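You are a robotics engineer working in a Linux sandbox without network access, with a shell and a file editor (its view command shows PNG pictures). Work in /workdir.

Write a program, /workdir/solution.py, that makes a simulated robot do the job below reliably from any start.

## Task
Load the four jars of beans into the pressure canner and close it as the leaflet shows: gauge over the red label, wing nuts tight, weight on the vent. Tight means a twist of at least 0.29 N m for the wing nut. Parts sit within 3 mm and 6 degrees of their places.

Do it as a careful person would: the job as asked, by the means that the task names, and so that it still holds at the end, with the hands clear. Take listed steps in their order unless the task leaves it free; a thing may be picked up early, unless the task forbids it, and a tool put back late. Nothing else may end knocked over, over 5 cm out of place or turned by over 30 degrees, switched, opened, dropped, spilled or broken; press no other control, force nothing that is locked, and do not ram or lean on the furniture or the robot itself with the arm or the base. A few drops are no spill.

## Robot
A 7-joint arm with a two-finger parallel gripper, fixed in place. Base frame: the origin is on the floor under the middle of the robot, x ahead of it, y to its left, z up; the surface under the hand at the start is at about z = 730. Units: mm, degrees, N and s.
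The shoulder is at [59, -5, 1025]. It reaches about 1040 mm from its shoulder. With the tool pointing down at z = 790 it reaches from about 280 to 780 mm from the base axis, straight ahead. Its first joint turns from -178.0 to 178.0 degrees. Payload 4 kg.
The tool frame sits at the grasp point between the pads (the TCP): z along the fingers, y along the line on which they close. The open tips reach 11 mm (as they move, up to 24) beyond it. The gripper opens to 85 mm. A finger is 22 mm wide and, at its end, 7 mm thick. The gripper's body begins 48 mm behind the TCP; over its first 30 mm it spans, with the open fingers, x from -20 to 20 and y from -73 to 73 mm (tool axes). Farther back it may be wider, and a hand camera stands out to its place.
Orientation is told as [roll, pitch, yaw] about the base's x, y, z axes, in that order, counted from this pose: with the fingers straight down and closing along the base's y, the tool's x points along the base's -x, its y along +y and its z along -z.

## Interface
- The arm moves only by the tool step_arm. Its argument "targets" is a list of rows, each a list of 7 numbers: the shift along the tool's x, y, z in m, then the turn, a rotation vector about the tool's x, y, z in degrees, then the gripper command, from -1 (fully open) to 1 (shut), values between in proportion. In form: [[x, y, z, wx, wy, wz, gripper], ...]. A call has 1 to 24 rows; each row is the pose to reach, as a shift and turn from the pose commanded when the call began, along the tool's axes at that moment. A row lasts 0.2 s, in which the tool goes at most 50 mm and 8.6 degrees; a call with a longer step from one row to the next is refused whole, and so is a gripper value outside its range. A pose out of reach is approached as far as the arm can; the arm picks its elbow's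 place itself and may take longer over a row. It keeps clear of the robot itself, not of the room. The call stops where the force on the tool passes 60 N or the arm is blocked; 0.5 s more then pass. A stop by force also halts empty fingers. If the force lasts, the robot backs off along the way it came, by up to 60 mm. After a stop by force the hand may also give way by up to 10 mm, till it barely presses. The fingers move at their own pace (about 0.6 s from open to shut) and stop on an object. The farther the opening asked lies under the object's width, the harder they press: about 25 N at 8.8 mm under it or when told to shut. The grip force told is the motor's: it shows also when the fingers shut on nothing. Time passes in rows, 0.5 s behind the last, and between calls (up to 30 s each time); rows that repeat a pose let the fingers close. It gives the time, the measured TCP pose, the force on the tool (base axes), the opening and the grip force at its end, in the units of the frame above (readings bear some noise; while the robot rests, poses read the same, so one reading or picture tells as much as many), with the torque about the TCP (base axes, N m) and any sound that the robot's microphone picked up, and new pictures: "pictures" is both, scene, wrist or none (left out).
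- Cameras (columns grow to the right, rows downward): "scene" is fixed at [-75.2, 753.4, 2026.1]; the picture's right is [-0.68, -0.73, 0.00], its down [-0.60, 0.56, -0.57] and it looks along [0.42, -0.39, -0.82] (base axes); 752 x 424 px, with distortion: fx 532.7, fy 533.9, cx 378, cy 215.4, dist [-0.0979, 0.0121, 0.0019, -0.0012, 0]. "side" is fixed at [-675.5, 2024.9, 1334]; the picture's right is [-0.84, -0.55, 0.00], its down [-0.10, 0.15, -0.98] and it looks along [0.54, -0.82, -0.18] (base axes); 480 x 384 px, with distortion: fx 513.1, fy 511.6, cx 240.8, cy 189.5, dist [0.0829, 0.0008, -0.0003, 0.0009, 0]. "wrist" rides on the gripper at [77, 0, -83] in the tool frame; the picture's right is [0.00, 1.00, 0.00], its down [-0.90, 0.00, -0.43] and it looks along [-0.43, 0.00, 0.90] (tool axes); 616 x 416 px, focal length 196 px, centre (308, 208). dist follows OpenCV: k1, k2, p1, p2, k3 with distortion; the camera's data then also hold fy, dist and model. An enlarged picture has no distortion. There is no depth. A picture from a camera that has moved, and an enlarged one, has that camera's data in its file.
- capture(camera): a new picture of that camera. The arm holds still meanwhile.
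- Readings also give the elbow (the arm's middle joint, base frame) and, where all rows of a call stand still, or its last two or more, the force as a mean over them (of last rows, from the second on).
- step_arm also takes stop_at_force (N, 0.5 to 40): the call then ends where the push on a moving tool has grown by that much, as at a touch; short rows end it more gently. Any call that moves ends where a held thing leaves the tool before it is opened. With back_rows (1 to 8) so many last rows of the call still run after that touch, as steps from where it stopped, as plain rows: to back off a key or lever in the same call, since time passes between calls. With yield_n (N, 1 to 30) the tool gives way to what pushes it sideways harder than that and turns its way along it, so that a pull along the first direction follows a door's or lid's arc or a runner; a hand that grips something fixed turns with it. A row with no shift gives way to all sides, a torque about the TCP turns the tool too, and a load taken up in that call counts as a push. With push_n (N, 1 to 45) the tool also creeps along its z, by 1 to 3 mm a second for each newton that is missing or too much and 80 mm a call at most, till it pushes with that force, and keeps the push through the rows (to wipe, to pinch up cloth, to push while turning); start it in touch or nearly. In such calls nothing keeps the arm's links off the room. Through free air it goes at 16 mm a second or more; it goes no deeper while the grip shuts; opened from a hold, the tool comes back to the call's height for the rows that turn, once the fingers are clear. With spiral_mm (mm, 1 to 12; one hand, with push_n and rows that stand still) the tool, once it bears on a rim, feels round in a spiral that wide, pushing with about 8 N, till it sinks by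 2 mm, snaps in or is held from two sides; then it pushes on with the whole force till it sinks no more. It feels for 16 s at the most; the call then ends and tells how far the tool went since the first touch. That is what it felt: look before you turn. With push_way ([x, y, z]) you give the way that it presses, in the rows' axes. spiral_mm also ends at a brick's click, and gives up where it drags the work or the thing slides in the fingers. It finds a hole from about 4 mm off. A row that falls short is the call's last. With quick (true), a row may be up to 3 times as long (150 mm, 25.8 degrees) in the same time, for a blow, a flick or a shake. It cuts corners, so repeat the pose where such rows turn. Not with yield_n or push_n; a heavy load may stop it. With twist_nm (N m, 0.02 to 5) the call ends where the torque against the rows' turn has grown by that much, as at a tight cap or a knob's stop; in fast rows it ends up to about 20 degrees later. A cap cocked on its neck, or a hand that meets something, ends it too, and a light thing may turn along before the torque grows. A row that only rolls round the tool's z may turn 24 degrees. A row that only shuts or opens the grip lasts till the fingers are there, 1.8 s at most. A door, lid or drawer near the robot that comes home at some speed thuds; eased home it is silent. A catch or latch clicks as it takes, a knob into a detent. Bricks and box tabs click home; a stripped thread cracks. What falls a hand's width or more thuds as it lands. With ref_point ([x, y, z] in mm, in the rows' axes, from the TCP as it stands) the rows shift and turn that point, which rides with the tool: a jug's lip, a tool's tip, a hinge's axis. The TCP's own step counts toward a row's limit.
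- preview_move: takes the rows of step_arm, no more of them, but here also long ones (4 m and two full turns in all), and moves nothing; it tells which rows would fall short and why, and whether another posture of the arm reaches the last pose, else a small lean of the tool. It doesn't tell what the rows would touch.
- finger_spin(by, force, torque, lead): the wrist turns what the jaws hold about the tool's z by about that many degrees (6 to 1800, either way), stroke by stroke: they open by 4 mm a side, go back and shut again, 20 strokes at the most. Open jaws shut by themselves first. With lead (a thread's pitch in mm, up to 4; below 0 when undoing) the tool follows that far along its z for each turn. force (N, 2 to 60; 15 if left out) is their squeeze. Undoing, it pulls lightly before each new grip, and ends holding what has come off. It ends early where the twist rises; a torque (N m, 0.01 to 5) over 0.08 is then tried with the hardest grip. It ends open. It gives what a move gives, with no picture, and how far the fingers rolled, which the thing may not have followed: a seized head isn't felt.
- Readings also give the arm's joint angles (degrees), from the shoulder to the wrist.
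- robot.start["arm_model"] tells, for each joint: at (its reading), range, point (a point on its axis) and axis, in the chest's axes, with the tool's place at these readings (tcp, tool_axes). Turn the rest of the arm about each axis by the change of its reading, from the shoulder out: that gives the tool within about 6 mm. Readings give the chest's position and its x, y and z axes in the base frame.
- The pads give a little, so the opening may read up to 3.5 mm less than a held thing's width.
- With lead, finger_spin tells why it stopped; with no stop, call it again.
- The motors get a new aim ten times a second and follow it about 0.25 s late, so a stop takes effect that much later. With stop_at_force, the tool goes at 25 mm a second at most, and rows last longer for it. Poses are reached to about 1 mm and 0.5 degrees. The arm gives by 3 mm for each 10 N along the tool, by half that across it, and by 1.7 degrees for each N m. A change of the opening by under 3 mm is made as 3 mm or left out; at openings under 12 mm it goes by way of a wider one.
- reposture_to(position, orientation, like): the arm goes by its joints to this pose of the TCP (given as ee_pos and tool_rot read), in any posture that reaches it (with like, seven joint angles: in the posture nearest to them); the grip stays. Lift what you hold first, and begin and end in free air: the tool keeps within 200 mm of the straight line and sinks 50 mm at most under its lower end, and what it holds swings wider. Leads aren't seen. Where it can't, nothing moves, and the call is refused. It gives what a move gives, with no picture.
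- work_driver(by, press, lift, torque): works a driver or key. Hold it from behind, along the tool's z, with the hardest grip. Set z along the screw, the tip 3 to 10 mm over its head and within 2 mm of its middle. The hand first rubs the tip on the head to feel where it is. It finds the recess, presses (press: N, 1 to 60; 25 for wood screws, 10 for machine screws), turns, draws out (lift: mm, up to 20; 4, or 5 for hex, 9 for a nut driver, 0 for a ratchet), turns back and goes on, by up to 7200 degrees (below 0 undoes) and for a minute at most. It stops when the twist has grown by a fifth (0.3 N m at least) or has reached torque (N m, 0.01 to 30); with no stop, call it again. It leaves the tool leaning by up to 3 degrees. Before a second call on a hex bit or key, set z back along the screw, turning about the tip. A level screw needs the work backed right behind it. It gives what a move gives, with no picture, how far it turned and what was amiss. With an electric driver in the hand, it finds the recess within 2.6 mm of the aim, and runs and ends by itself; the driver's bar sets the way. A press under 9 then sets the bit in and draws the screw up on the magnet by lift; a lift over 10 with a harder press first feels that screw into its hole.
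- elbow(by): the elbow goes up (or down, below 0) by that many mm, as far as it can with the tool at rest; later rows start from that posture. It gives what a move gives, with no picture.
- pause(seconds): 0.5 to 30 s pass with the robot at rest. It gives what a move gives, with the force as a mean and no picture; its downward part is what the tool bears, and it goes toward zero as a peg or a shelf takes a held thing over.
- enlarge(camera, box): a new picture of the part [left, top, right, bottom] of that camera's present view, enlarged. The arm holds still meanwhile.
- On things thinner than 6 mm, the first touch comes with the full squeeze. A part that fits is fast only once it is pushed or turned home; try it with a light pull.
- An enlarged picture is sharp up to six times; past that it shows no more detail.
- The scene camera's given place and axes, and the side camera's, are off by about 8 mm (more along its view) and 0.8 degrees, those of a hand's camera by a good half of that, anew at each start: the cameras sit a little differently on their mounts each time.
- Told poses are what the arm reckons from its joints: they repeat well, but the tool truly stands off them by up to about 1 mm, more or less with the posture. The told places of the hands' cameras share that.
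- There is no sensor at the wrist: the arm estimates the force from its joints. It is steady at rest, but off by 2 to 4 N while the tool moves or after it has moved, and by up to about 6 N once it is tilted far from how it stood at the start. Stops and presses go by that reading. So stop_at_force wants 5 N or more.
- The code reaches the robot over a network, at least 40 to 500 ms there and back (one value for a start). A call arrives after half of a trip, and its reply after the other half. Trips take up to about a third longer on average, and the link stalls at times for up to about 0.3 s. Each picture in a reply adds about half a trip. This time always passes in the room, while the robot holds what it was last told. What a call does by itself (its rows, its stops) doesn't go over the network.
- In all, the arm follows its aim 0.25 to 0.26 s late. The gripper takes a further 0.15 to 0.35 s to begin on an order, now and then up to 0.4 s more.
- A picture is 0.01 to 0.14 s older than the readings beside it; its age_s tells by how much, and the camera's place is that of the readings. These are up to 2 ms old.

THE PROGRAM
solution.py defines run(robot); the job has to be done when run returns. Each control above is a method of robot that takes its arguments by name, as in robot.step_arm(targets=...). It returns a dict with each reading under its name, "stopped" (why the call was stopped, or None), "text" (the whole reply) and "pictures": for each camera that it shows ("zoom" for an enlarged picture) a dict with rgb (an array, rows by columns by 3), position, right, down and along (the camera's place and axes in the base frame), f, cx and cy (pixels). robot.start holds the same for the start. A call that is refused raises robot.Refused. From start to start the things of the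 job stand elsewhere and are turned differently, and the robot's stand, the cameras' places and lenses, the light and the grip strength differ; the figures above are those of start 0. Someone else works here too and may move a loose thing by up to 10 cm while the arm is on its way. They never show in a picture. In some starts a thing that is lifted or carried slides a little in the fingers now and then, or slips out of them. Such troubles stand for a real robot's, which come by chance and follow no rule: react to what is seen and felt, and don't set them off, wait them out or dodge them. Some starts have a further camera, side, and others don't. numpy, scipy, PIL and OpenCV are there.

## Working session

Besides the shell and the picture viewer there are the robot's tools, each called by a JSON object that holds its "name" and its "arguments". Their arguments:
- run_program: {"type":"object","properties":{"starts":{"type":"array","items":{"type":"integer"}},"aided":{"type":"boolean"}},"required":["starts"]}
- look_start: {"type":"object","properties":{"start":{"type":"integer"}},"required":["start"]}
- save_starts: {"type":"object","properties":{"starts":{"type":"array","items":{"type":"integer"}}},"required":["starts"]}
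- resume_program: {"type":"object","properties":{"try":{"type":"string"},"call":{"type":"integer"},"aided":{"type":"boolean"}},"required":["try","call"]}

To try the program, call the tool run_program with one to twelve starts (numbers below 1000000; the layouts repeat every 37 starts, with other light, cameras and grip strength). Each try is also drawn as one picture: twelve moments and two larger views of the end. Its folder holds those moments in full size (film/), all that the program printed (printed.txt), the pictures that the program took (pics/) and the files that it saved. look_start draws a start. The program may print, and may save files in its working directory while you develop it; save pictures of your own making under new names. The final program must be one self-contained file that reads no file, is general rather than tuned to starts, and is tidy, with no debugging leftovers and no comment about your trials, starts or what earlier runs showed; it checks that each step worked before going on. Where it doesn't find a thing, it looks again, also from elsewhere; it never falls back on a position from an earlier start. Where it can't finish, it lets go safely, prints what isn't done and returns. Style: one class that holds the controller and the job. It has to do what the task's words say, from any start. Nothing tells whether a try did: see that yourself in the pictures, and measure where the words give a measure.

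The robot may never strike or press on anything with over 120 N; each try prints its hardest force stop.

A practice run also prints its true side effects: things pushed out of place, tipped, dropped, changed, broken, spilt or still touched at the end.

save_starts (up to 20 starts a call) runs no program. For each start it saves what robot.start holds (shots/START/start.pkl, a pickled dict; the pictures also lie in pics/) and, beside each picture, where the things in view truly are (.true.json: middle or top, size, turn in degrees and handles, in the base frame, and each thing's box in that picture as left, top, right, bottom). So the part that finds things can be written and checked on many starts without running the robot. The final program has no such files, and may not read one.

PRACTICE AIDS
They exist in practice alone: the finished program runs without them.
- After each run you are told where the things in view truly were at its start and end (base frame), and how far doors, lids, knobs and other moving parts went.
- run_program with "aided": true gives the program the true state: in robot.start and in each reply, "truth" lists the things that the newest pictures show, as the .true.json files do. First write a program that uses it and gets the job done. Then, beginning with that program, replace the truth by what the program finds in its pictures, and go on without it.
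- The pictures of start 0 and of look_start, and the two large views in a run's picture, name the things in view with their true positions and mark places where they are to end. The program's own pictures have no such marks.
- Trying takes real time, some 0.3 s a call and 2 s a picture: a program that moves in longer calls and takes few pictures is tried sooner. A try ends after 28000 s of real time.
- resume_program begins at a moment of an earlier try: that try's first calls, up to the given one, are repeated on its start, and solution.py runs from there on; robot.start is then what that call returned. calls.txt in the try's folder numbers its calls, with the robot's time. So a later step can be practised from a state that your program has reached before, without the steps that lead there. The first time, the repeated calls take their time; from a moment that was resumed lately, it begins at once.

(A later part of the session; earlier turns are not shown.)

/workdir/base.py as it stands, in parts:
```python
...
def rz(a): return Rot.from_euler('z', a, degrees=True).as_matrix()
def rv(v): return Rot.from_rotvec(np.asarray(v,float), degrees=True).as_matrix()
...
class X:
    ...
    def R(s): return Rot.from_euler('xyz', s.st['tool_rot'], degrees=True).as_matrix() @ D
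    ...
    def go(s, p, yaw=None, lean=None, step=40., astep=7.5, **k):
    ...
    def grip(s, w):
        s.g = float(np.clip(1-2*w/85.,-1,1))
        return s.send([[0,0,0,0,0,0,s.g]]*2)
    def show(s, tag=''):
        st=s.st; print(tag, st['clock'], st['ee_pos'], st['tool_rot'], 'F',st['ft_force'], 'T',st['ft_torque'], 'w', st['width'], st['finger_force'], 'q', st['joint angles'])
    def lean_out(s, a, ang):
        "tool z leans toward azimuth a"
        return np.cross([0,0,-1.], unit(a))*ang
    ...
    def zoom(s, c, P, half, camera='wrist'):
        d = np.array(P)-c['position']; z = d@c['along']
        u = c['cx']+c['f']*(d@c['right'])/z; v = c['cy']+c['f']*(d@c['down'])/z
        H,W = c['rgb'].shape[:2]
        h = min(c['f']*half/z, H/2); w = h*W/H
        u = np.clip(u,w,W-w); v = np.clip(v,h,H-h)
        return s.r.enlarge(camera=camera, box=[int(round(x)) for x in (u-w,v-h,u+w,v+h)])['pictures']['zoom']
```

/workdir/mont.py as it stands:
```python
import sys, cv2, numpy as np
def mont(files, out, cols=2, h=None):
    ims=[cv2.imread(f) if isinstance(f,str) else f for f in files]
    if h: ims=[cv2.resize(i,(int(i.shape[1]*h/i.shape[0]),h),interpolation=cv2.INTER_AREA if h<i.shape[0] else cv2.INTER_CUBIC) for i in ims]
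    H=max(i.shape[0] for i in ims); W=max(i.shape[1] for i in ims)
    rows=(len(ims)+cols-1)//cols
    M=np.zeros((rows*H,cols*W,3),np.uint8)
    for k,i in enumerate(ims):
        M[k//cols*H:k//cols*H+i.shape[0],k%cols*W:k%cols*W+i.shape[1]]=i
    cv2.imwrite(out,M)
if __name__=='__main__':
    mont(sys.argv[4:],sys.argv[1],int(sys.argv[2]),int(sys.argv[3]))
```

{"name": "run_program", "arguments": {"starts": [0], "aided": true}}

```text
start 0: the program ran to its end; ended at 62 s after 45 calls; force stops 0; side effects: none; picture: runs/004_start0/film.png
truly, at the start (base frame, mm): canner pot middle [577.0, 65.0, 813.0], turned -90.0 degrees; jar rack middle [585.0, 339.0, 792.0], turned -86.0 degrees; bean jar middle [437.0, 503.0, 782.0], turned 96.0 degrees; bean jar middle [399.0, 99.0, 782.0], turned -88.0 degrees; bean jar middle [388.0, 329.0, 782.0], turned 128.0 degrees; bean jar middle [388.0, 215.0, 782.0], turned 66.0 degrees; canner lid middle [616.0, -240.0, 768.0], turned -101.0 degrees; vent weight middle [375.0, -274.0, 750.0], turned -52.0 degrees; wing nut middle [414.0, -49.0, 742.0], turned 86.0 degrees; wing nut middle [353.0, -100.0, 742.0], turned -166.0 degrees; wing nut middle [421.0, -160.0, 742.0], turned 42.0 degrees
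truly, at the end (base frame, mm): canner pot middle [577.0, 65.0, 813.0], turned -90.0 degrees; jar rack middle [585.0, 339.0, 792.0], turned -86.0 degrees; bean jar middle [437.0, 503.0, 782.0], turned 96.0 degrees; bean jar middle [399.0, 99.0, 782.0], turned -88.0 degrees; bean jar middle [388.0, 329.0, 782.0], turned 128.0 degrees; bean jar middle [388.0, 215.0, 782.0], turned 66.0 degrees; canner lid middle [616.0, -240.0, 768.0], turned -101.0 degrees; vent weight middle [375.0, -274.0, 750.0], turned -52.0 degrees; wing nut middle [414.0, -49.0, 742.0], turned 86.0 degrees; wing nut middle [353.0, -100.0, 742.0], turned -166.0 degrees; wing nut middle [421.0, -160.0, 742.0], turned 42.0 degrees; leaflet middle [862.0, 422.0, 863.0], turned -90.0 degrees; yellow plug middle [535.0, 620.0, 736.0], turned -90.0 degrees
 0.0 [482.0, -251.4, 1059.1] [0.0, 0.0, 0.0] F [0.0, 0.0, 0.0] T [0.0, 0.0, 0.0] w 85.2 0.0 q [-11.8, 26.6, 32.0, 72.5, -13.9, 84.6, -137.6]
 5.4 [597.0, -274.5, 949.9] [0.1, 0.0, 59.9] F [-0.7, -0.5, 0.4] T [0.25, -0.05, 0.09] w 85.2 0.0 q [-18.9, 45.1, 19.0, 57.7, -13.5, 79.2, -84.9]
 10.2 [652.6, -253.5, 949.8] [0.1, 0.1, 160.0] F [0.1, -0.7, 1.0] T [0.31, 0.11, 0.09] w 85.2 0.1 q [-23.7, 51.8, -1.3, 42.9, 1.1, 85.1, 2.8]
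 14.2 [624.0, -200.7, 950.6] [0.0, 0.2, -99.8] F [0.9, -1.8, 1.8] T [0.23, 0.24, -0.01] w 85.2 0.1 q [-30.3, 46.2, -24.3, 57.9, 17.3, 79.0, 89.7]
 17.1 [400.5, -124.6, 798.9] [0.0, 0.0, -60.1] F [0.3, -2.4, 0.7] T [0.33, 0.17, 0.06] w 85.2 0.1 q [-41.9, 34.9, -30.0, 120.5, 32.1, 32.5, 108.7]
 21.1 [458.6, -146.7, 800.1] [0.0, 0.0, -159.9] F [-0.3, -1.9, 0.5] T [0.34, 0.02, 0.26] w 85.2 0.0 q [-22.8, 35.7, -3.4, 109.4, 3.6, 35.0, 37.2]
 26.2 [401.1, -194.4, 800.2] [-0.2, -0.2, 60.0] F [1.0, -0.9, 1.1] T [0.19, 0.27, 0.07] w 85.2 0.0 q [-6.1, 36.0, 34.0, 116.8, -33.7, 36.8, -57.3]
 28.4 [354.5, -308.8, 810.5] [-0.1, 0.1, 60.2] F [1.4, -0.3, 0.3] T [-0.03, 0.24, 0.03] w 85.2 0.0 q [-23.0, 37.7, 34.4, 109.7, -31.0, 41.9, -44.3]
 32.5 [413.5, -287.7, 809.1] [0.3, -0.2, 159.8] F [0.3, -0.5, 1.6] T [0.14, -0.07, 0.08] w 85.2 0.2 q [-34.1, 37.2, 7.4, 103.1, -6.3, 40.2, 24.6]
 38.7 [557.3, 31.1, 1019.6] [0.0, 0.1, 60.1] F [0.2, 0.5, 1.7] T [-0.03, 0.12, 0.27] w 85.2 0.1 q [14.9, 27.5, 18.7, 76.2, -8.5, 77.7, -116.2]
 42.9 [616.1, 57.0, 1019.4] [0.0, -0.1, 170.3] F [0.7, -0.5, 1.4] T [0.11, 0.25, 0.21] w 85.2 0.0 q [3.0, 36.2, -5.5, 60.5, 3.2, 83.5, -17.6]
 47.8 [557.4, 100.3, 1020.8] [0.4, -0.2, -60.1] F [0.6, -1.8, 1.1] T [0.38, 0.03, -0.04] w 85.2 0.0 q [-8.7, 32.4, -35.7, 73.2, 18.7, 79.7, 94.1]
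 50.4 [545.5, 347.1, 979.9] [-0.2, 0.3, -10.2] F [0.4, -0.8, 1.2] T [0.12, 0.1, 0.09] w 85.2 0.0 q [19.1, 48.9, -42.4, 53.7, 30.4, 86.9, 117.7]
 53.8 [585.0, 378.8, 979.9] [-0.1, 0.3, -90.1] F [-0.1, -0.4, 1.2] T [0.21, -0.06, -0.12] w 85.2 0.0 q [28.3, 54.3, -26.6, 35.8, 21.1, 92.5, 46.3]
 61.1 [571.2, 300.4, 979.5] [0.1, -0.1, 69.9] F [-0.5, -0.7, 1.1] T [0.15, 0.02, 0.0] w 85.2 0.1 q [35.6, 42.1, 12.0, 57.1, -8.2, 81.4, -135.5]
```

```bash
cd /workdir; ls runs/004_start0/pics | grep png | tr '\n' ' '; f=(runs/004_start0/pics/*zoom.png); python3 mont.py tmp/a.png 3 0 ${f[@]:0:8};  python3 mont.py tmp/b.png 3 0 ${f[@]:8:6}
```

```text
000_scene.png 000_side.png 000_wrist.png 004_wrist.png 005_zoom.png 007_wrist.png 008_zoom.png 011_wrist.png 012_zoom.png 015_wrist.png 016_zoom.png 018_wrist.png 019_zoom.png 022_wrist.png 023_zoom.png 025_wrist.png 026_zoom.png 029_wrist.png 030_zoom.png 034_wrist.png 035_zoom.png 037_wrist.png 038_zoom.png 041_wrist.png 042_zoom.png 044_wrist.png 045_zoom.png 048_wrist.png 049_zoom.png 053_wrist.png 054_zoom.png 
```

View /workdir/tmp/a.png

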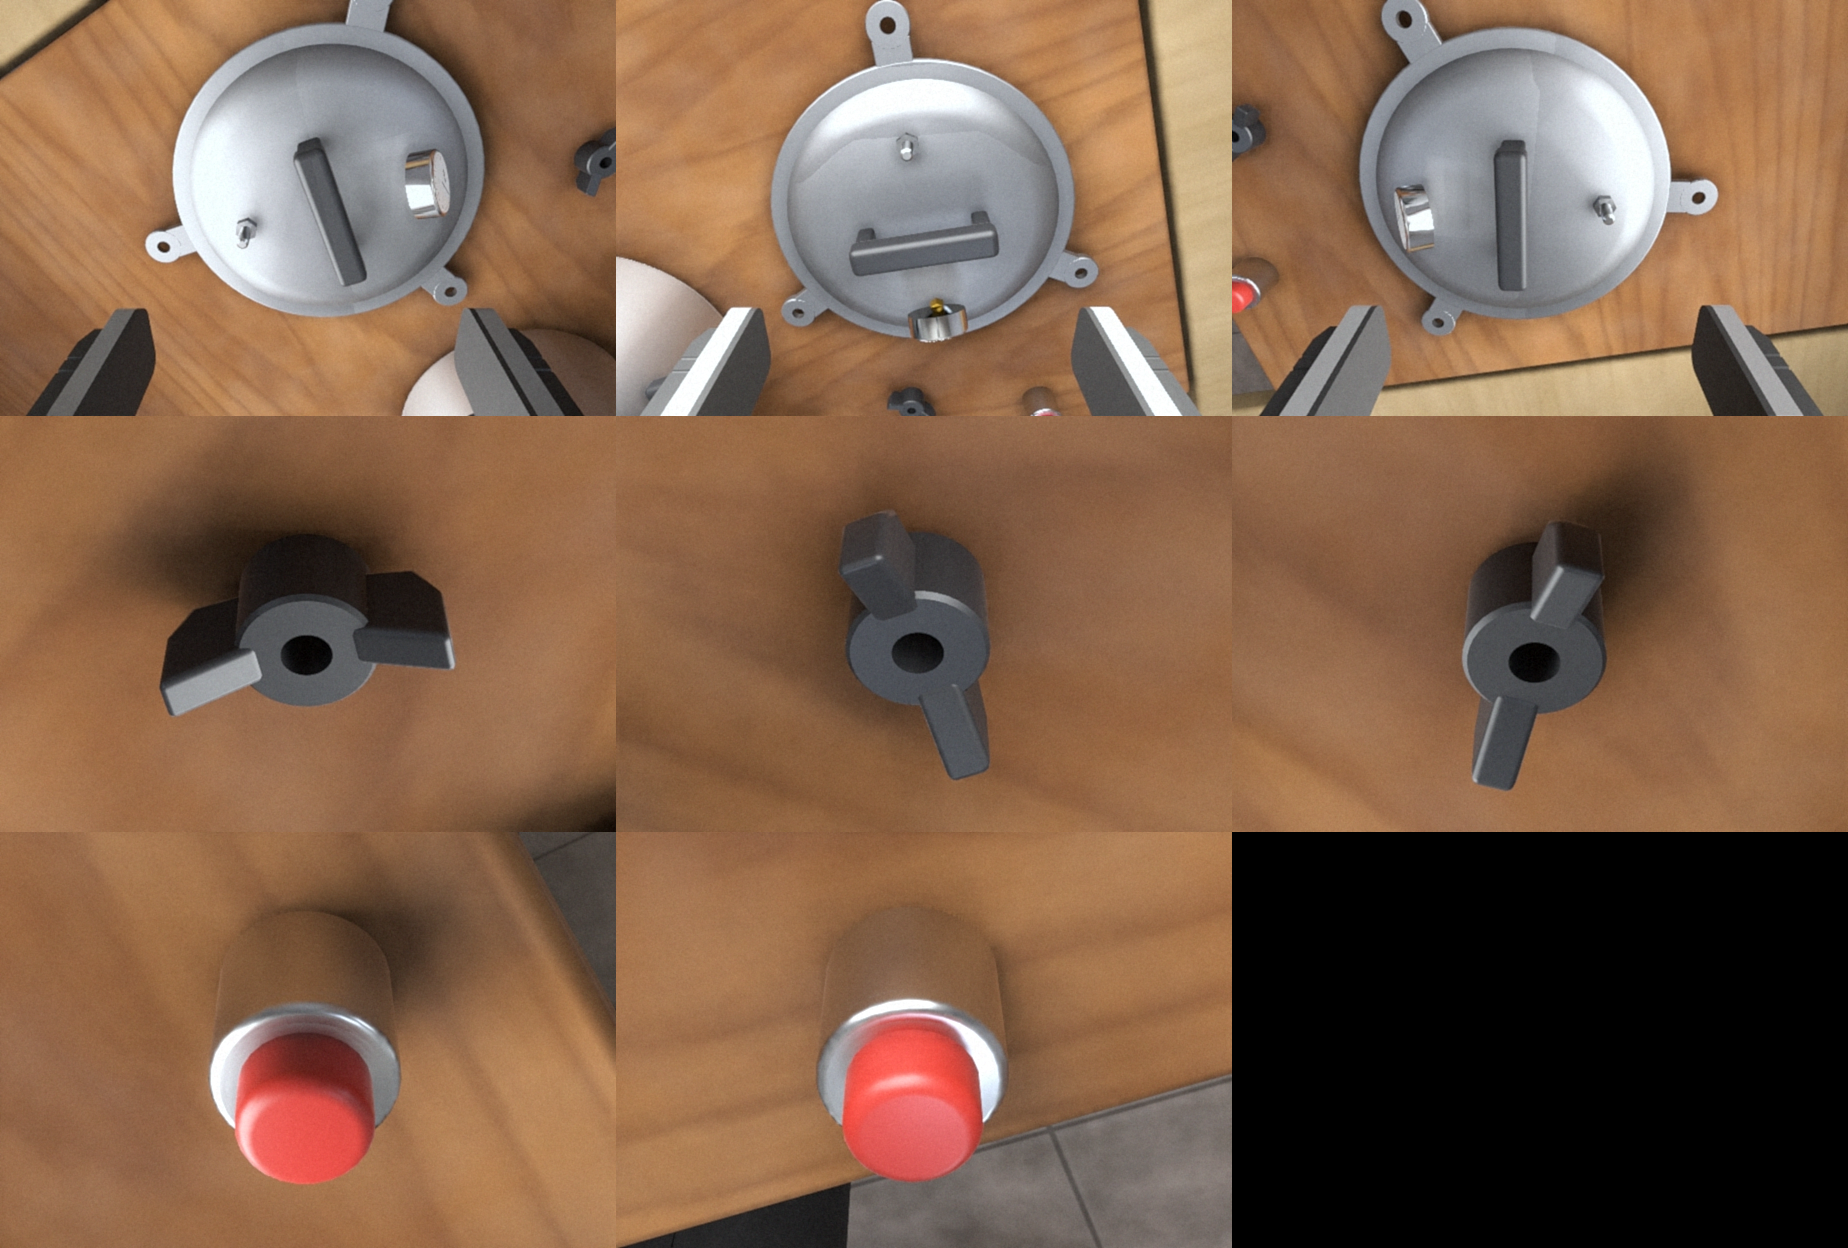

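View /workdir/tmp/b.png

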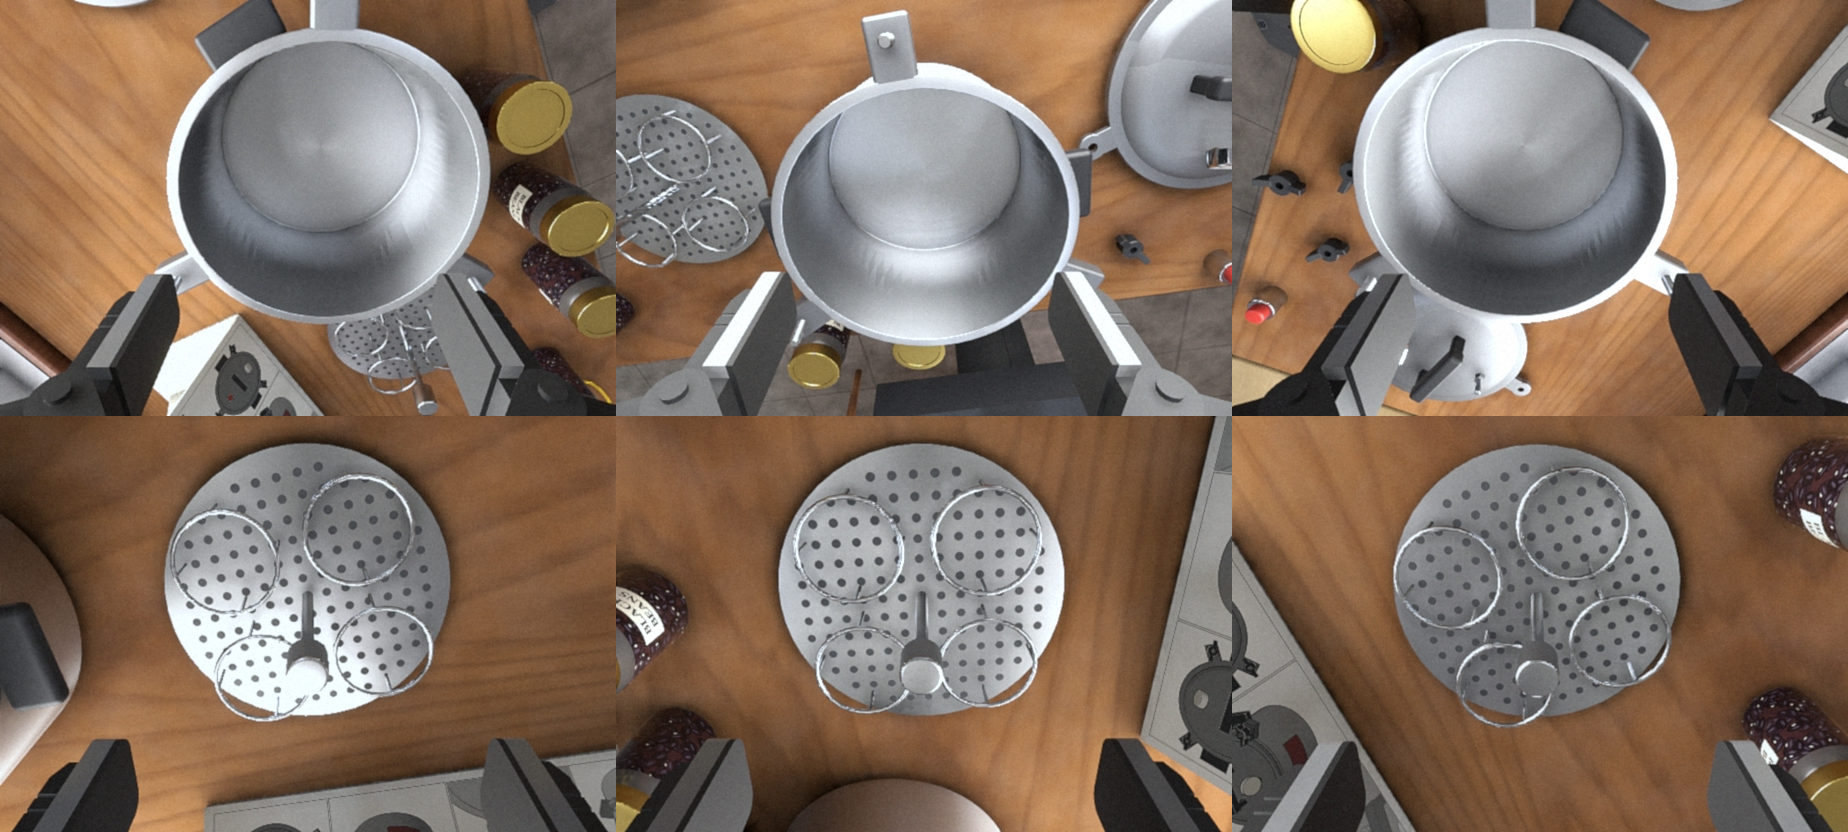

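```bash
cd /workdir; cat > fit.py <<'E'
import numpy as np, cv2, json, glob
from scipy.spatial.transform import Rotation as Rot
from scipy.optimize import least_squares
from scipy.ndimage import map_coordinates
np.set_printoptions(precision=2, suppress=True, linewidth=200)
def unit(a): return np.array([np.cos(np.radians(a)), np.sin(np.radians(a)), 0*np.asarray(a)]).T
class V:
    def __init__(s, f):
        d=json.load(open(f.replace('.png','.json'))); s.name=f
        s.bgr=cv2.imread(f); s.p=np.array(d['position']); s.A=np.array([d['right'],d['down'],d['along']]).T
        u,_,vt=np.linalg.svd(s.A); s.A=u@vt
        s.f,s.cx,s.cy=d['f'],d['cx'],d['cy']
        s.g=cv2.GaussianBlur(s.bgr.astype(np.float32),(0,0),0.8)
    def pose(s,c): return s.p+s.A@c[:3], s.A@Rot.from_rotvec(c[3:6],degrees=True).as_matrix()
    def proj(s,P,c):
        p,A=s.pose(c); q=(np.asarray(P)-p)@A
        return np.stack([s.cx+s.f*q[...,0]/q[...,2]-.5, s.cy+s.f*q[...,1]/q[...,2]-.5],-1)
    def back(s,uv,z,c):
        p,A=s.pose(c); d=A@np.array([(uv[0]+.5-s.cx)/s.f,(uv[1]+.5-s.cy)/s.f,1]); return p+d*(z-p[2])/d[2]
    def ortho(s,C,half,z,c,res=.5,yaw=0):
        t=np.arange(-half,half,res); X,Y=np.meshgrid(t,-t)
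        e1,e2=unit(yaw),unit(yaw+90)
        P=np.array([C[0],C[1],z])+X[...,None]*e1+Y[...,None]*e2
        uv=s.proj(P,c).astype(np.float32); return cv2.remap(s.bgr,uv[...,0],uv[...,1],cv2.INTER_CUBIC)
def circle(C,r,n=60,a0=0,a1=360):
    a=np.linspace(a0,a1,n,endpoint=False); return np.array(C)+r*unit(a), unit(a+90)
def line(A,B,n=10):
    A,B=np.array(A,float),np.array(B,float); t=np.linspace(0,1,n)[:,None]; return A+(B-A)*t, np.tile((B-A)/np.linalg.norm(B-A),(n,1))
def cat(L): return np.vstack([l[0] for l in L]), np.vstack([l[1] for l in L])
def edges(v,P,T,c,w):
    uv=v.proj(P,c); t=v.proj(P+.01*T,c)-uv; t/=np.linalg.norm(t,axis=1)[:,None]; n=np.c_[t[:,1],-t[:,0]]
    o=np.arange(-w-1,w+1.01,.5); q=uv[:,None]+o[None,:,None]*n[:,None]
    prof=np.stack([map_coordinates(v.g[...,k],[q[...,1],q[...,0]],order=1,mode='nearest') for k in range(3)],-1)
    g=np.linalg.norm(prof[:,2:]-prof[:,:-2],axis=-1); o=o[1:-1]
    k=np.argmax(np.sqrt(g)*np.exp(-.5*(o/w)**2),1); k=np.clip(k,1,len(o)-2); i=np.arange(len(k))
    for _ in range(3): k=np.clip(k+np.argmax([g[i,k-1],g[i,k],g[i,k+1]],0)-1,1,len(o)-2)
    a,b,d=g[i,k-1],g[i,k],g[i,k+1]; ok=(b>=a)&(b>=d)&(b>5)&(uv[:,0]>2)&(uv[:,1]>2)&(uv[:,0]<613)&(uv[:,1]<413)
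    off=o[k]+.5*np.clip(.5*(a-d)/(a-2*b+d-1e-9),-1,1)
    return uv+off[:,None]*n,n,ok
def fit(par,free,items,ws=(8,5,3,2,2)):
    "items: (view, model(par,view))"
    keys=list(free); 
    def mk(x): return {**par,**dict(zip(keys,x))}
    def cc(p): return np.array([p[f'c{i}'] for i in range(6)])
    x=np.array([par[k] for k in keys],float)
    for w in ws:
        p=mk(x); E=[edges(v,*m(p,v),cc(p),w) for v,m in items]
        def res(x):
            p=mk(x); return np.concatenate([((v.proj(m(p,v)[0],cc(p))-e)*n).sum(1)[ok] for (v,m),(e,n,ok) in zip(items,E)])
        r=least_squares(res,x,loss='cauchy',f_scale=max(.4,w/5),max_nfev=15); x=r.x
    p=mk(x); print('med res',np.median(abs(r.fun)),len(r.fun)); print({k:round(float(p[k]),2) for k in keys}); return p
def draw(v,P,c,im=None,col=(0,255,0),k=1):
    im=cv2.resize(v.bgr,None,fx=k,fy=k,interpolation=cv2.INTER_CUBIC) if im is None else im
    for u in (v.proj(P,c)+.5)*k-.5:
        if abs(u).max()<5000: cv2.circle(im,tuple(int(round(a)) for a in u),1,col,-1)
    return im
def tri(obs,c):
    M=np.zeros((3,3)); b=np.zeros(3)
    for v,uv in obs:
        p,A=v.pose(c); d=A@np.array([(uv[0]+.5-v.cx)/v.f,(uv[1]+.5-v.cy)/v.f,1]); d/=np.linalg.norm(d); N=np.eye(3)-np.outer(d,d); M+=N; b+=N@p
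    return np.linalg.solve(M,b)
E
cat > tmp/m1.py <<'E'
import sys; sys.path.insert(0,'.')
from fit import *
from mont import mont
Z=[V(f) for f in sorted(glob.glob('runs/004_start0/pics/*zoom.png'))]
def o(k,x,y,m=0): 
    kk=k-8 if k>=8 else k
    return (Z[k],(x-616*(kk%3),y-416*(kk//3)))
pts={'nut':[o(3,306,654),o(4,917,652),o(5,1534,662)],
'wt':[o(6,305,1140),o(7,912,1137)],
'e0':[o(0,163,246),o(1,887,25),o(2,1699,198)],
'e1':[o(0,450,292),o(1,798,313),o(2,1404,18)],
'e2':[o(1,1081,272),o(2,1438,323)],
'knob':[o(11,307,677),o(12,921,676),o(13,1536,677)],
'stem':[o(11,307,595),o(12,921,595),o(13,1536,596)],
'vent':[o(0,243,245),o(1,906,153),o(2,1608,216)],
}
def res(c):
    r=[]
    for k,ob in pts.items():
        P=tri(ob,c); r+=[(v.proj(P,c)-uv) for v,uv in ob]
    return np.r_[np.ravel(r),c[:3]/4,c[3:]/.5]
r=least_squares(res,np.zeros(6)); c=r.x; print(c,r.fun)
for k,ob in pts.items(): print(k,tri(ob,c))
E
python3 tmp/m1.py
```

```text
[ 0.2  -1.7  -1.56  0.2   0.24  0.1 ] [ 0.22  1.26 -0.69 -0.58  0.63 -0.68 -0.02 -0.03 -0.02  0.03 -0.12  0.64  0.81 -0.45 -0.58 -0.33  0.28  0.1  -0.22 -0.35 -0.14  0.41  0.18  0.19  0.16 -0.18 -0.41 -0.72  0.4   0.15 -0.12  0.57  0.15
 -0.05  0.25  0.15  0.22 -0.1  -0.16 -1.07 -1.41  0.69  0.55  0.5   0.05 -0.43 -0.39  0.4   0.48  0.19]
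nut [ 421.55 -159.32  747.19]
wt [ 375.28 -272.71  769.29]
e0 [ 731.07 -260.09  743.16]
e1 [ 555.59 -109.2   743.61]
e2 [ 513.18 -337.06  743.35]
knob [585.54 339.07 851.67]
stem [585.19 339.36 734.3 ]
vent [ 661.24 -245.56  780.87]
```

```bash
cd /workdir; cat > tmp/m2.py <<'E'
import sys; sys.path.insert(0,'.')
from fit import *
from mont import mont
Z=[V(f) for f in sorted(glob.glob('runs/004_start0/pics/*zoom.png'))]
c=[0.2,-1.7,-1.56,0.2,0.24,0.1]
par={f'c{i}':c[i] for i in range(6)}
par.update(lx=599.95,ly=-235.5,la=-10.6,R=133.4,hz=743.4,hr=4.6,er=11,lr=111,lz=740,
 nx=421.5,ny=-159.3,nz=747.2,nr=4.2,
 px=560,py=65,pz=876,pro=111,pri=104,fz=734,fr=100,
 rx=585.3,ry=339.2,rz=734,rr=100,ra=-86+45,qR=60,qr=33,qz=770)
def lid(p,v):
    C=np.array([p['lx'],p['ly'],0]);L=[]
    for k in range(3):
        a=p['la']+120*k; h=C+p['R']*unit(a)+[0,0,p['hz']]
        L+=[circle(h,p['hr'],16),circle(h,p['er'],16,a-90,a+90)]
    return cat(L)
def nut(p,v): return circle([p['nx'],p['ny'],p['nz']],p['nr'],30)
def pot(p,v): return cat([circle([p['px'],p['py'],p['pz']],p['pro'],100),circle([p['px'],p['py'],p['pz']],p['pri'],100)])
def rack(p,v): return circle([p['rx'],p['ry'],p['rz']],p['rr'],100)
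def o(k,x,y): 
    kk=k-8 if k>=8 else k
    return (Z[k],(x-616*(kk%3),y-416*(kk//3)))
c=np.array(c)
for z in (866,872,878,884):
    print(z,[Z[9].back(o(9,x,y)[1],z,c)[:2] for x,y in [(773,215),(1078,215),(925,76),(925,343)]])
ims=[Z[k].ortho([560,65],160,876,c,res=.55) for k in (8,9,10)]+[Z[k].ortho([585.3,339.2],110,770,c,res=.38) for k in (11,12,13)]
mont(ims,'tmp/a.png',3)
E
python3 tmp/m2.py
```

```text
866 [array([590.82, 174.53]), array([551.52, -48.41]), array([668.04,  46.89]), array([443.64,  85.63])]
872 [array([593.44, 171.22]), array([555.15, -46.06]), array([668.71,  46.82]), array([450.01,  84.58])]
878 [array([596.07, 167.91]), array([558.77, -43.72]), array([669.38,  46.75]), array([456.37,  83.52])]
884 [array([598.7, 164.6]), array([562.4 , -41.37]), array([670.05,  46.67]), array([462.73,  82.47])]
```

View /workdir/tmp/a.png

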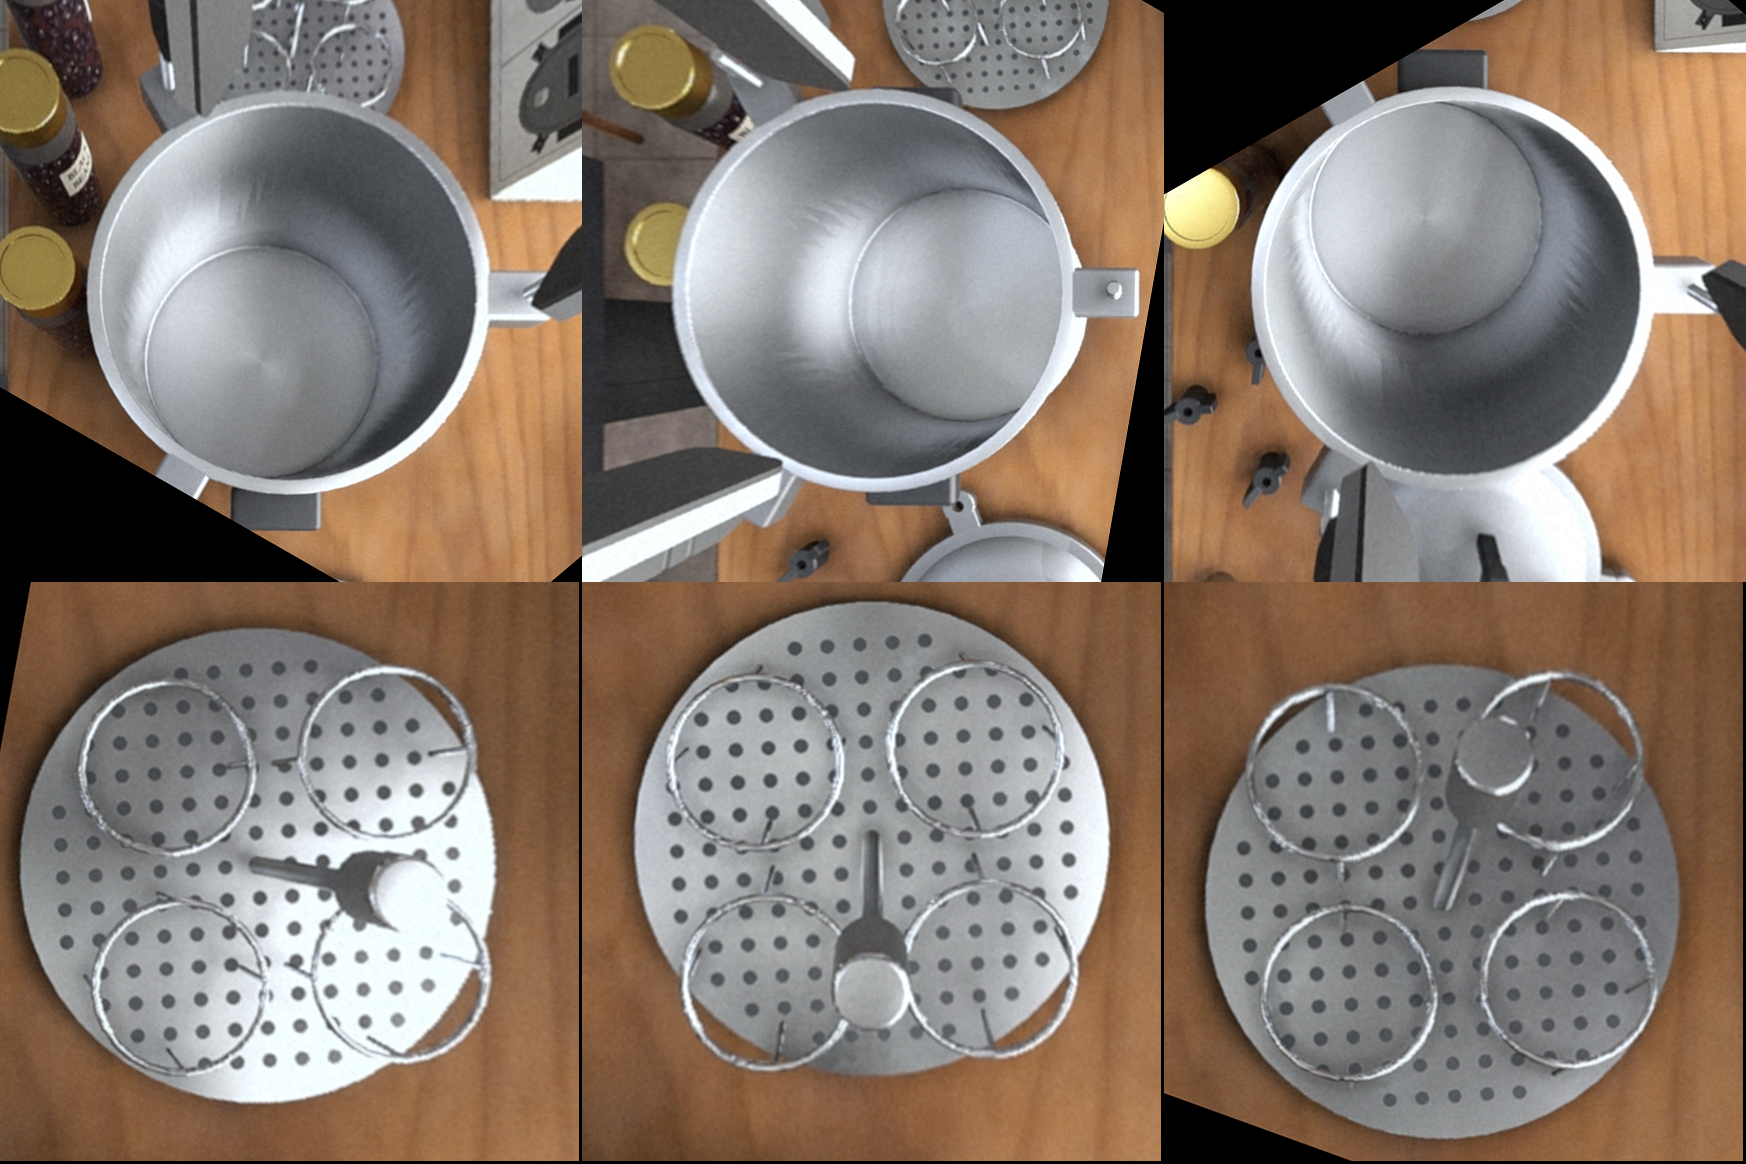

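```bash
cd /workdir; python3 - <<'E'
s=open('tmp/m2.py').read()
s=s[:s.index('def o(k')]+'''
par.update(pz=874,px=559.5,pro=112,pri=105)
def rings(p,v):
    return cat([circle(np.array([p['rx'],p['ry'],p['qz']])+p['qR']*unit(p['ra']+90*k),p['qr']+d*p['qw'],30) for k in range(4) for d in (-1,1)])
par.update(qw=1.5,qr=32.5,qR=59.5)
items=[(Z[k],lid) for k in (0,1,2)]+[(Z[k],nut) for k in (3,4,5)]+[(Z[k],pot) for k in (8,9,10)]+[(Z[k],rack) for k in (11,12,13)]
p=fit(par,[f'c{i}' for i in (0,1,3,4,5)]+'lx ly la R hz hr er nx ny nz nr px py pz pro pri rx ry rz rr'.split(),items,ws=(4,3,2,2))
p=fit(p,'qz qR qr qw ra'.split(),[(Z[k],rings) for k in (11,12,13)],ws=(3,2,2))
c=np.array([p[f'c{i}'] for i in range(6)])
def o(k,x,y): 
    kk=k-8 if k>=8 else k
    return (Z[k],(x-616*(kk%3),y-416*(kk//3)))
for n,ob in {'vent':[o(0,243,245),o(1,906,153),o(2,1608,216)],'knob':[o(11,307,677),o(12,921,676),o(13,1536,677)],'wt':[o(6,305,1140),o(7,912,1137)]}.items(): print(n,tri(ob,c))
C=[p['lx'],p['ly']]
ims=[Z[k].ortho(C,90,807,c,res=.3,yaw=p['la']) for k in (0,1,2)]+[Z[k].ortho([p['nx'],p['ny']],30,754,c,res=.1,yaw=42) for k in (3,4,5)]
mont(ims,'tmp/a.png',3)
import pickle; pickle.dump(p,open('tmp/p.pkl','wb'))
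'''
open('tmp/m2.py','w').write(s)
E
python3 tmp/m2.py
```

```text
med res 0.24022991665397386 1201
{'c0': 1.3, 'c1': -22.74, 'c3': 0.21, 'c4': 0.06, 'c5': 0.49, 'lx': 596.88, 'ly': -234.41, 'la': -11.05, 'R': 155.11, 'hz': 687.36, 'hr': 5.56, 'er': 15.78, 'nx': 421.59, 'ny': -159.4, 'nz': 716.62, 'nr': 4.96, 'px': 556.31, 'py': 65.65, 'pz': 827.36, 'pro': 130.28, 'pri': 120.88, 'rx': 584.93, 'ry': 339.72, 'rz': 674.7, 'rr': 116.6}
med res 0.9470382947630414 218
{'qz': 770.56, 'qR': 60.0, 'qr': 32.46, 'qw': 1.86, 'ra': -41.14}
vent [ 668.29 -246.93  730.99]
knob [585.47 339.17 808.75]
wt [ 375.14 -272.82  740.6 ]
```

View /workdir/tmp/a.png

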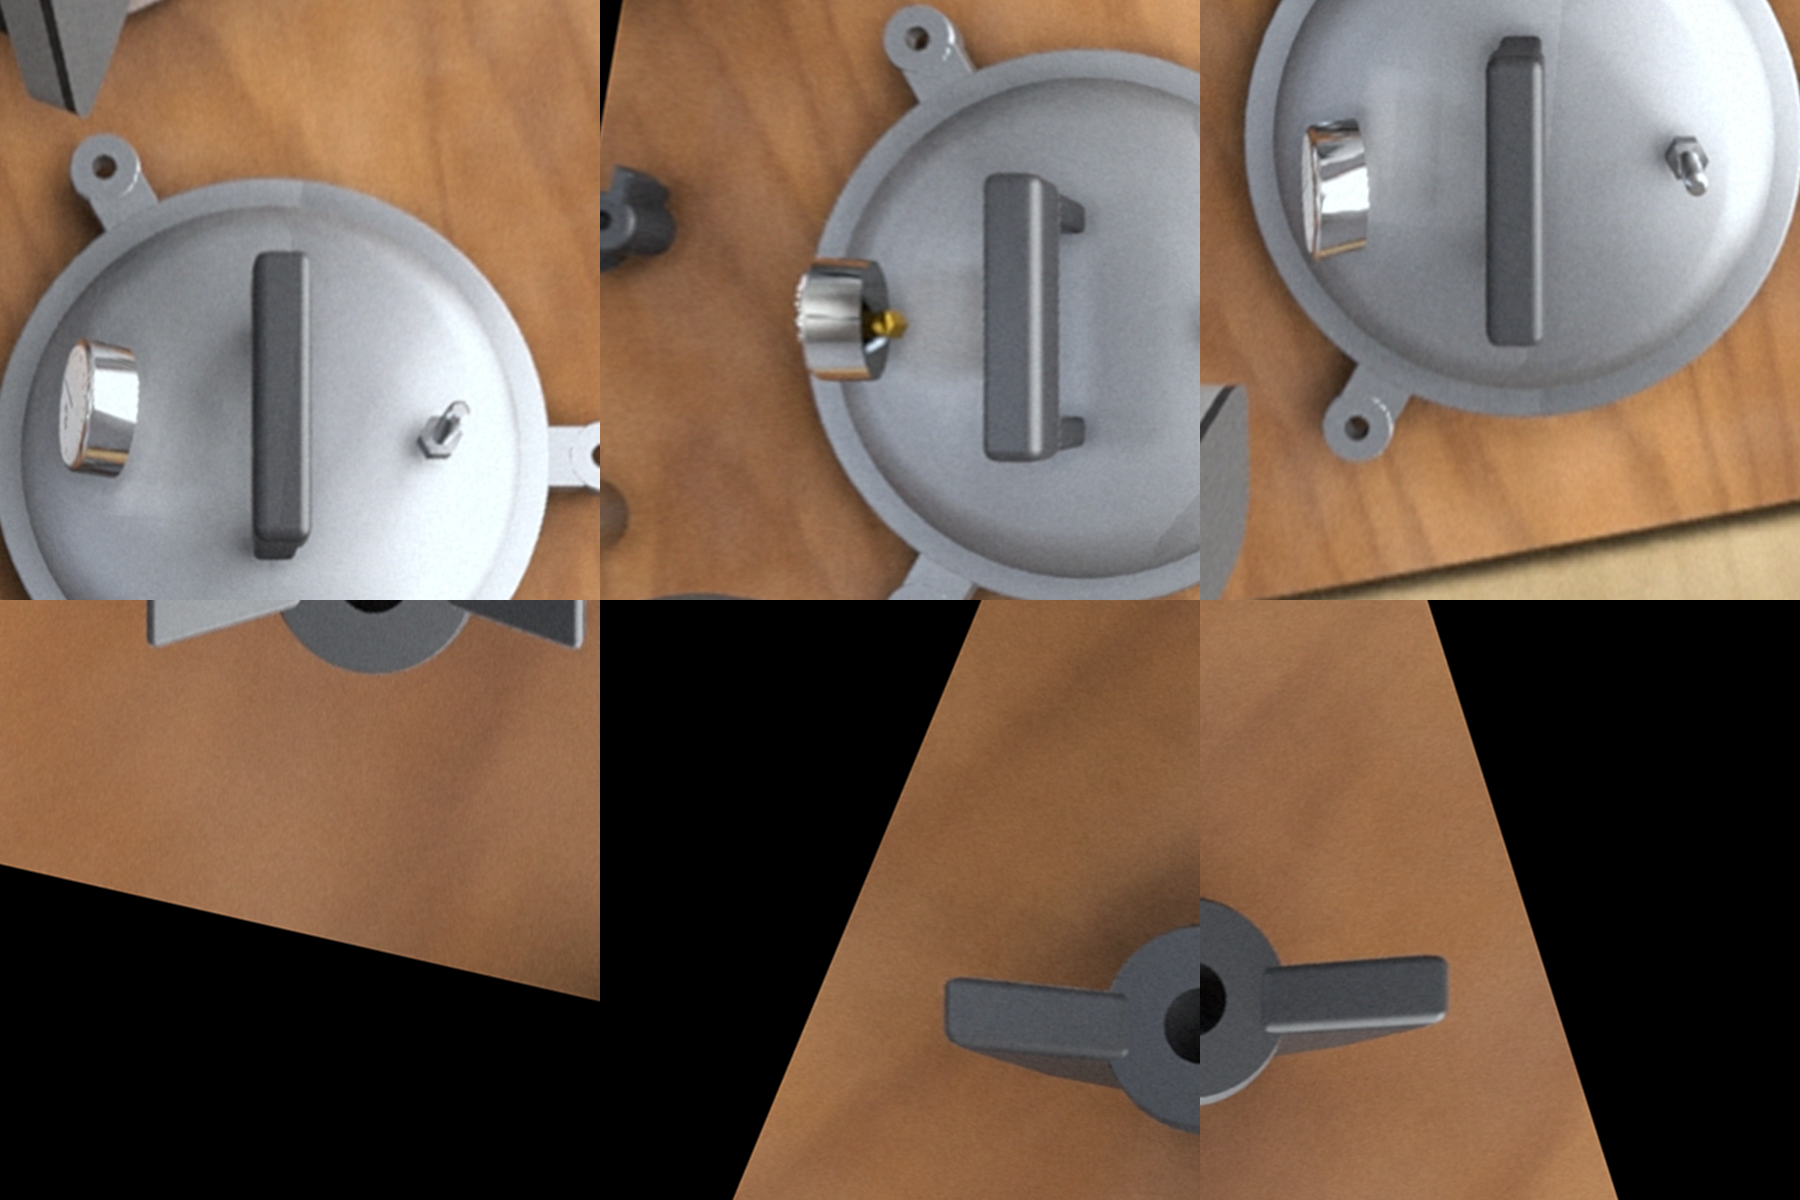

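```bash
cd /workdir; cat >> base.py <<'E'
    def look(s, P, dist, yaw, tilt=0., half=None, side=0., up=0.):
        "camera axis through P; tilt>0 makes the view flatter"
        lean = s.lean_out(yaw, tilt); R = rv(lean)@rz(yaw)@D
        d = R@np.array([-.4309,0,.9024]); dn = R@np.array([-.9024,0,-.4309])
        cam = np.array(P,float) - d*dist + R[:,1]*side + dn*up
        p = cam - R@np.array([77,0,-83.])
        s.go(p, yaw=yaw, lean=lean); s.show('look %.1f'%np.linalg.norm(p-s.p))
        c = s.cam()
        if half: s.zoom(c,P,half)
        return c
E
cat > exp.py <<'E'
def run(robot):
    x = X(robot)
    pot=np.array([560,65,874.]); lid=np.array([600,-235.5,760.]); rack=np.array([585,339,780.]); nut=np.array([421.5,-159.3,742]); wt=np.array([375,-273,750.])
    robot.enlarge(camera='scene', box=[470,20,580,110])
    robot.enlarge(camera='side', box=[270,90,340,160])
    x.go([500,-200,1080],yaw=-270)
    x.look(lid,330,-300,-20,150,up=30)
    x.look(lid,330,-280,35,120,up=60)
    x.look(lid,300,-200,10,150,up=40)
    x.look(lid,300,-120,-25,150,up=30)
    x.go([550,-200,1000])
    x.look(nut,200,-230,35,35,up=30)
    x.look(nut,150,-140,-25,35,up=30)
    x.look(wt,200,-250,35,35,up=30)
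    x.go([400,-200,1050],lean=[0,0,0])
    x.look(pot,330,-300,-25,170,up=30)
    x.look(pot,330,-270,30,170,up=60)
    x.look(pot,300,-180,0,170,up=40)
    x.look(pot,330,-90,-20,170,up=40)
    st=pot+133.4*unit(120)
    x.look(st,220,-70,30,45,up=40)
    x.look(st,180,-150,-25,45,up=40)
    x.go([500,250,1050],lean=[0,0,0])
    x.look(rack,300,-90,-25,120,up=30)
    x.look(rack,300,-180,0,120,up=30)
    x.look(rack,330,-260,25,120,up=60)
    x.look([388,329,790],260,-200,30,80,up=40)
    x.go([480,0,1050],lean=[0,0,0],yaw=-180)
    x.cam(); x.grip(40); x.show(); x.cam(); x.grip(0); x.show(); x.cam()
E
cat base.py exp.py > solution.py
```

```text
(no output)
```

{"name": "run_program", "arguments": {"starts": [0]}}

```text
start 0: the program ran to its end; ended at 85 s after 63 calls; force stops 0; side effects: none; picture: runs/005_start0/film.png
truly, at the start (base frame, mm): canner pot middle [577.0, 65.0, 813.0], turned -90.0 degrees; jar rack middle [585.0, 339.0, 792.0], turned -86.0 degrees; bean jar middle [437.0, 503.0, 782.0], turned 96.0 degrees; bean jar middle [399.0, 99.0, 782.0], turned -88.0 degrees; bean jar middle [388.0, 329.0, 782.0], turned 128.0 degrees; bean jar middle [388.0, 215.0, 782.0], turned 66.0 degrees; canner lid middle [616.0, -240.0, 768.0], turned -101.0 degrees; vent weight middle [375.0, -274.0, 750.0], turned -52.0 degrees; wing nut middle [414.0, -49.0, 742.0], turned 86.0 degrees; wing nut middle [353.0, -100.0, 742.0], turned -166.0 degrees; wing nut middle [421.0, -160.0, 742.0], turned 42.0 degrees
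truly, at the end (base frame, mm): canner pot middle [577.0, 65.0, 813.0], turned -90.0 degrees; jar rack middle [585.0, 339.0, 792.0], turned -86.0 degrees; bean jar middle [437.0, 503.0, 782.0], turned 96.0 degrees; bean jar middle [399.0, 99.0, 782.0], turned -88.0 degrees; bean jar middle [388.0, 329.0, 782.0], turned 128.0 degrees; bean jar middle [388.0, 215.0, 782.0], turned 66.0 degrees; canner lid middle [616.0, -240.0, 768.0], turned -101.0 degrees; vent weight middle [375.0, -274.0, 750.0], turned -52.0 degrees; wing nut middle [414.0, -49.0, 742.0], turned 86.0 degrees; wing nut middle [353.0, -100.0, 742.0], turned -166.0 degrees; wing nut middle [421.0, -160.0, 742.0], turned 42.0 degrees
01] w 85.2 0.1 q [-23.0, 69.2, 3.3, 4.1, -2.5, 116.8, 3.3]
look 0.8 17.1 [569.6, -288.7, 952.3] [0.2, 25.3, -119.8] F [0.3, -1.8, 2.0] T [0.04, 0.22, 0.09] w 85.2 0.1 q [-53.3, 47.4, -24.5, 61.1, -7.7, 76.8, 97.8]
look 0.7 23.7 [452.4, -196.9, 842.2] [-0.1, -34.9, 129.9] F [0.6, 0.7, 0.5] T [-0.12, 0.14, 0.07] w 85.2 0.0 q [-29.5, 54.5, 8.3, 69.1, -14.6, 91.3, -9.5]
look 0.9 28.6 [373.7, -199.9, 785.1] [0.0, 25.0, -139.9] F [0.4, -0.5, 2.2] T [0.11, 0.14, 0.17] w 85.2 0.0 q [-77.4, 42.6, -34.0, 123.1, -7.9, 20.2, 98.5]
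look 1.1 33.9 [392.6, -319.1, 851.0] [0.2, -35.2, 109.8] F [-0.4, 0.9, 0.6] T [-0.17, -0.08, 0.04] w 85.2 0.1 q [-46.0, 56.7, 11.5, 62.8, -17.9, 96.0, -11.1]
look 20.6 39.4 [579.1, 101.6, 1094.2] [0.6, 23.0, 62.8] F [0.8, -1.1, 0.4] T [0.22, 0.2, 0.02] w 85.2 0.1 q [28.3, 47.6, 32.7, 32.2, -4.4, 117.6, -121.3]
look 0.1 42.9 [560.1, -65.0, 1076.9] [-0.2, -30.2, 90.1] F [0.2, 0.2, 1.4] T [-0.21, 0.23, 0.18] w 85.2 0.1 q [-15.5, 33.8, 16.6, 62.5, -35.5, 100.0, -60.8]
look 1.3 47.5 [576.7, 65.5, 1077.9] [0.0, 0.1, -179.9] F [0.7, -1.8, 0.4] T [0.38, 0.1, 0.16] w 85.2 0.2 q [8.5, 29.2, 2.7, 61.5, -1.3, 89.1, -6.1]
look 0.7 51.9 [559.7, 12.8, 1102.6] [-0.1, 20.1, -90.1] F [-0.5, 0.3, 0.1] T [0.13, 0.24, 0.06] w 85.2 0.0 q [-21.7, 29.0, -20.4, 62.9, -10.3, 91.0, 93.5]
look 1.3 55.0 [476.9, 227.7, 997.3] [-0.1, -30.5, -70.0] F [0.8, -2.8, 1.3] T [0.54, 0.09, -0.12] w 85.2 0.1 q [35.5, 34.5, -17.8, 77.6, 35.5, 88.1, 51.0]
look 0.7 59.8 [429.4, 143.8, 946.6] [-0.5, 25.2, -150.1] F [-1.2, -2.1, 2.7] T [0.34, -0.17, 0.09] w 85.2 0.0 q [4.5, 6.0, -12.7, 127.8, -12.4, 22.3, 23.7]
look 0.6 65.2 [584.7, 277.0, 972.0] [-0.1, 25.1, -90.1] F [-0.2, -0.1, 0.7] T [-0.05, 0.01, 0.15] w 85.2 0.1 q [0.1, 39.8, -28.7, 73.4, -6.1, 61.1, 71.0]
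look 0.9 69.6 [609.4, 338.9, 981.0] [0.0, 0.1, -179.9] F [-0.1, -1.5, 0.7] T [0.26, -0.1, -0.01] w 85.2 0.0 q [32.7, 51.7, 3.9, 37.3, -3.0, 90.9, -30.3]
look 0.9 73.9 [605.3, 229.1, 993.2] [0.4, -25.0, 99.9] F [0.1, -0.2, 0.6] T [-0.15, 0.13, 0.14] w 85.2 0.0 q [14.3, 40.3, 9.1, 63.1, -31.4, 80.3, -80.9]
look 0.4 77.4 [466.2, 300.7, 936.8] [-0.2, -30.0, 160.1] F [0.9, 0.1, -0.2] T [-0.04, 0.32, 0.08] w 85.2 0.2 q [22.2, 47.3, -4.0, 62.6, -18.1, 91.8, -42.5]
 82.5 [479.9, 0.2, 1050.3] [0.2, 0.0, 179.9] F [-0.2, -1.8, 0.7] T [0.17, 0.23, 0.05] w 40.0 0.0 q [0.4, 15.7, 0.4, 87.2, 0.1, 77.1, 0.0]
 84.3 [479.9, 0.2, 1050.3] [0.2, 0.0, 179.9] F [-0.2, -1.5, 0.8] T [0.14, 0.22, 0.04] w 0.0 19.1 q [0.4, 15.7, 0.4, 87.2, 0.1, 77.1, 0.0]
```

```bash
cd /workdir; f=(runs/005_start0/pics/*zoom.png); echo ${#f[@]}; python3 mont.py tmp/a.png 3 416 ${f[@]:2:9};  python3 mont.py tmp/b.png 3 416 ${f[@]:11:8} ${f[0]}
```

```text
19
```

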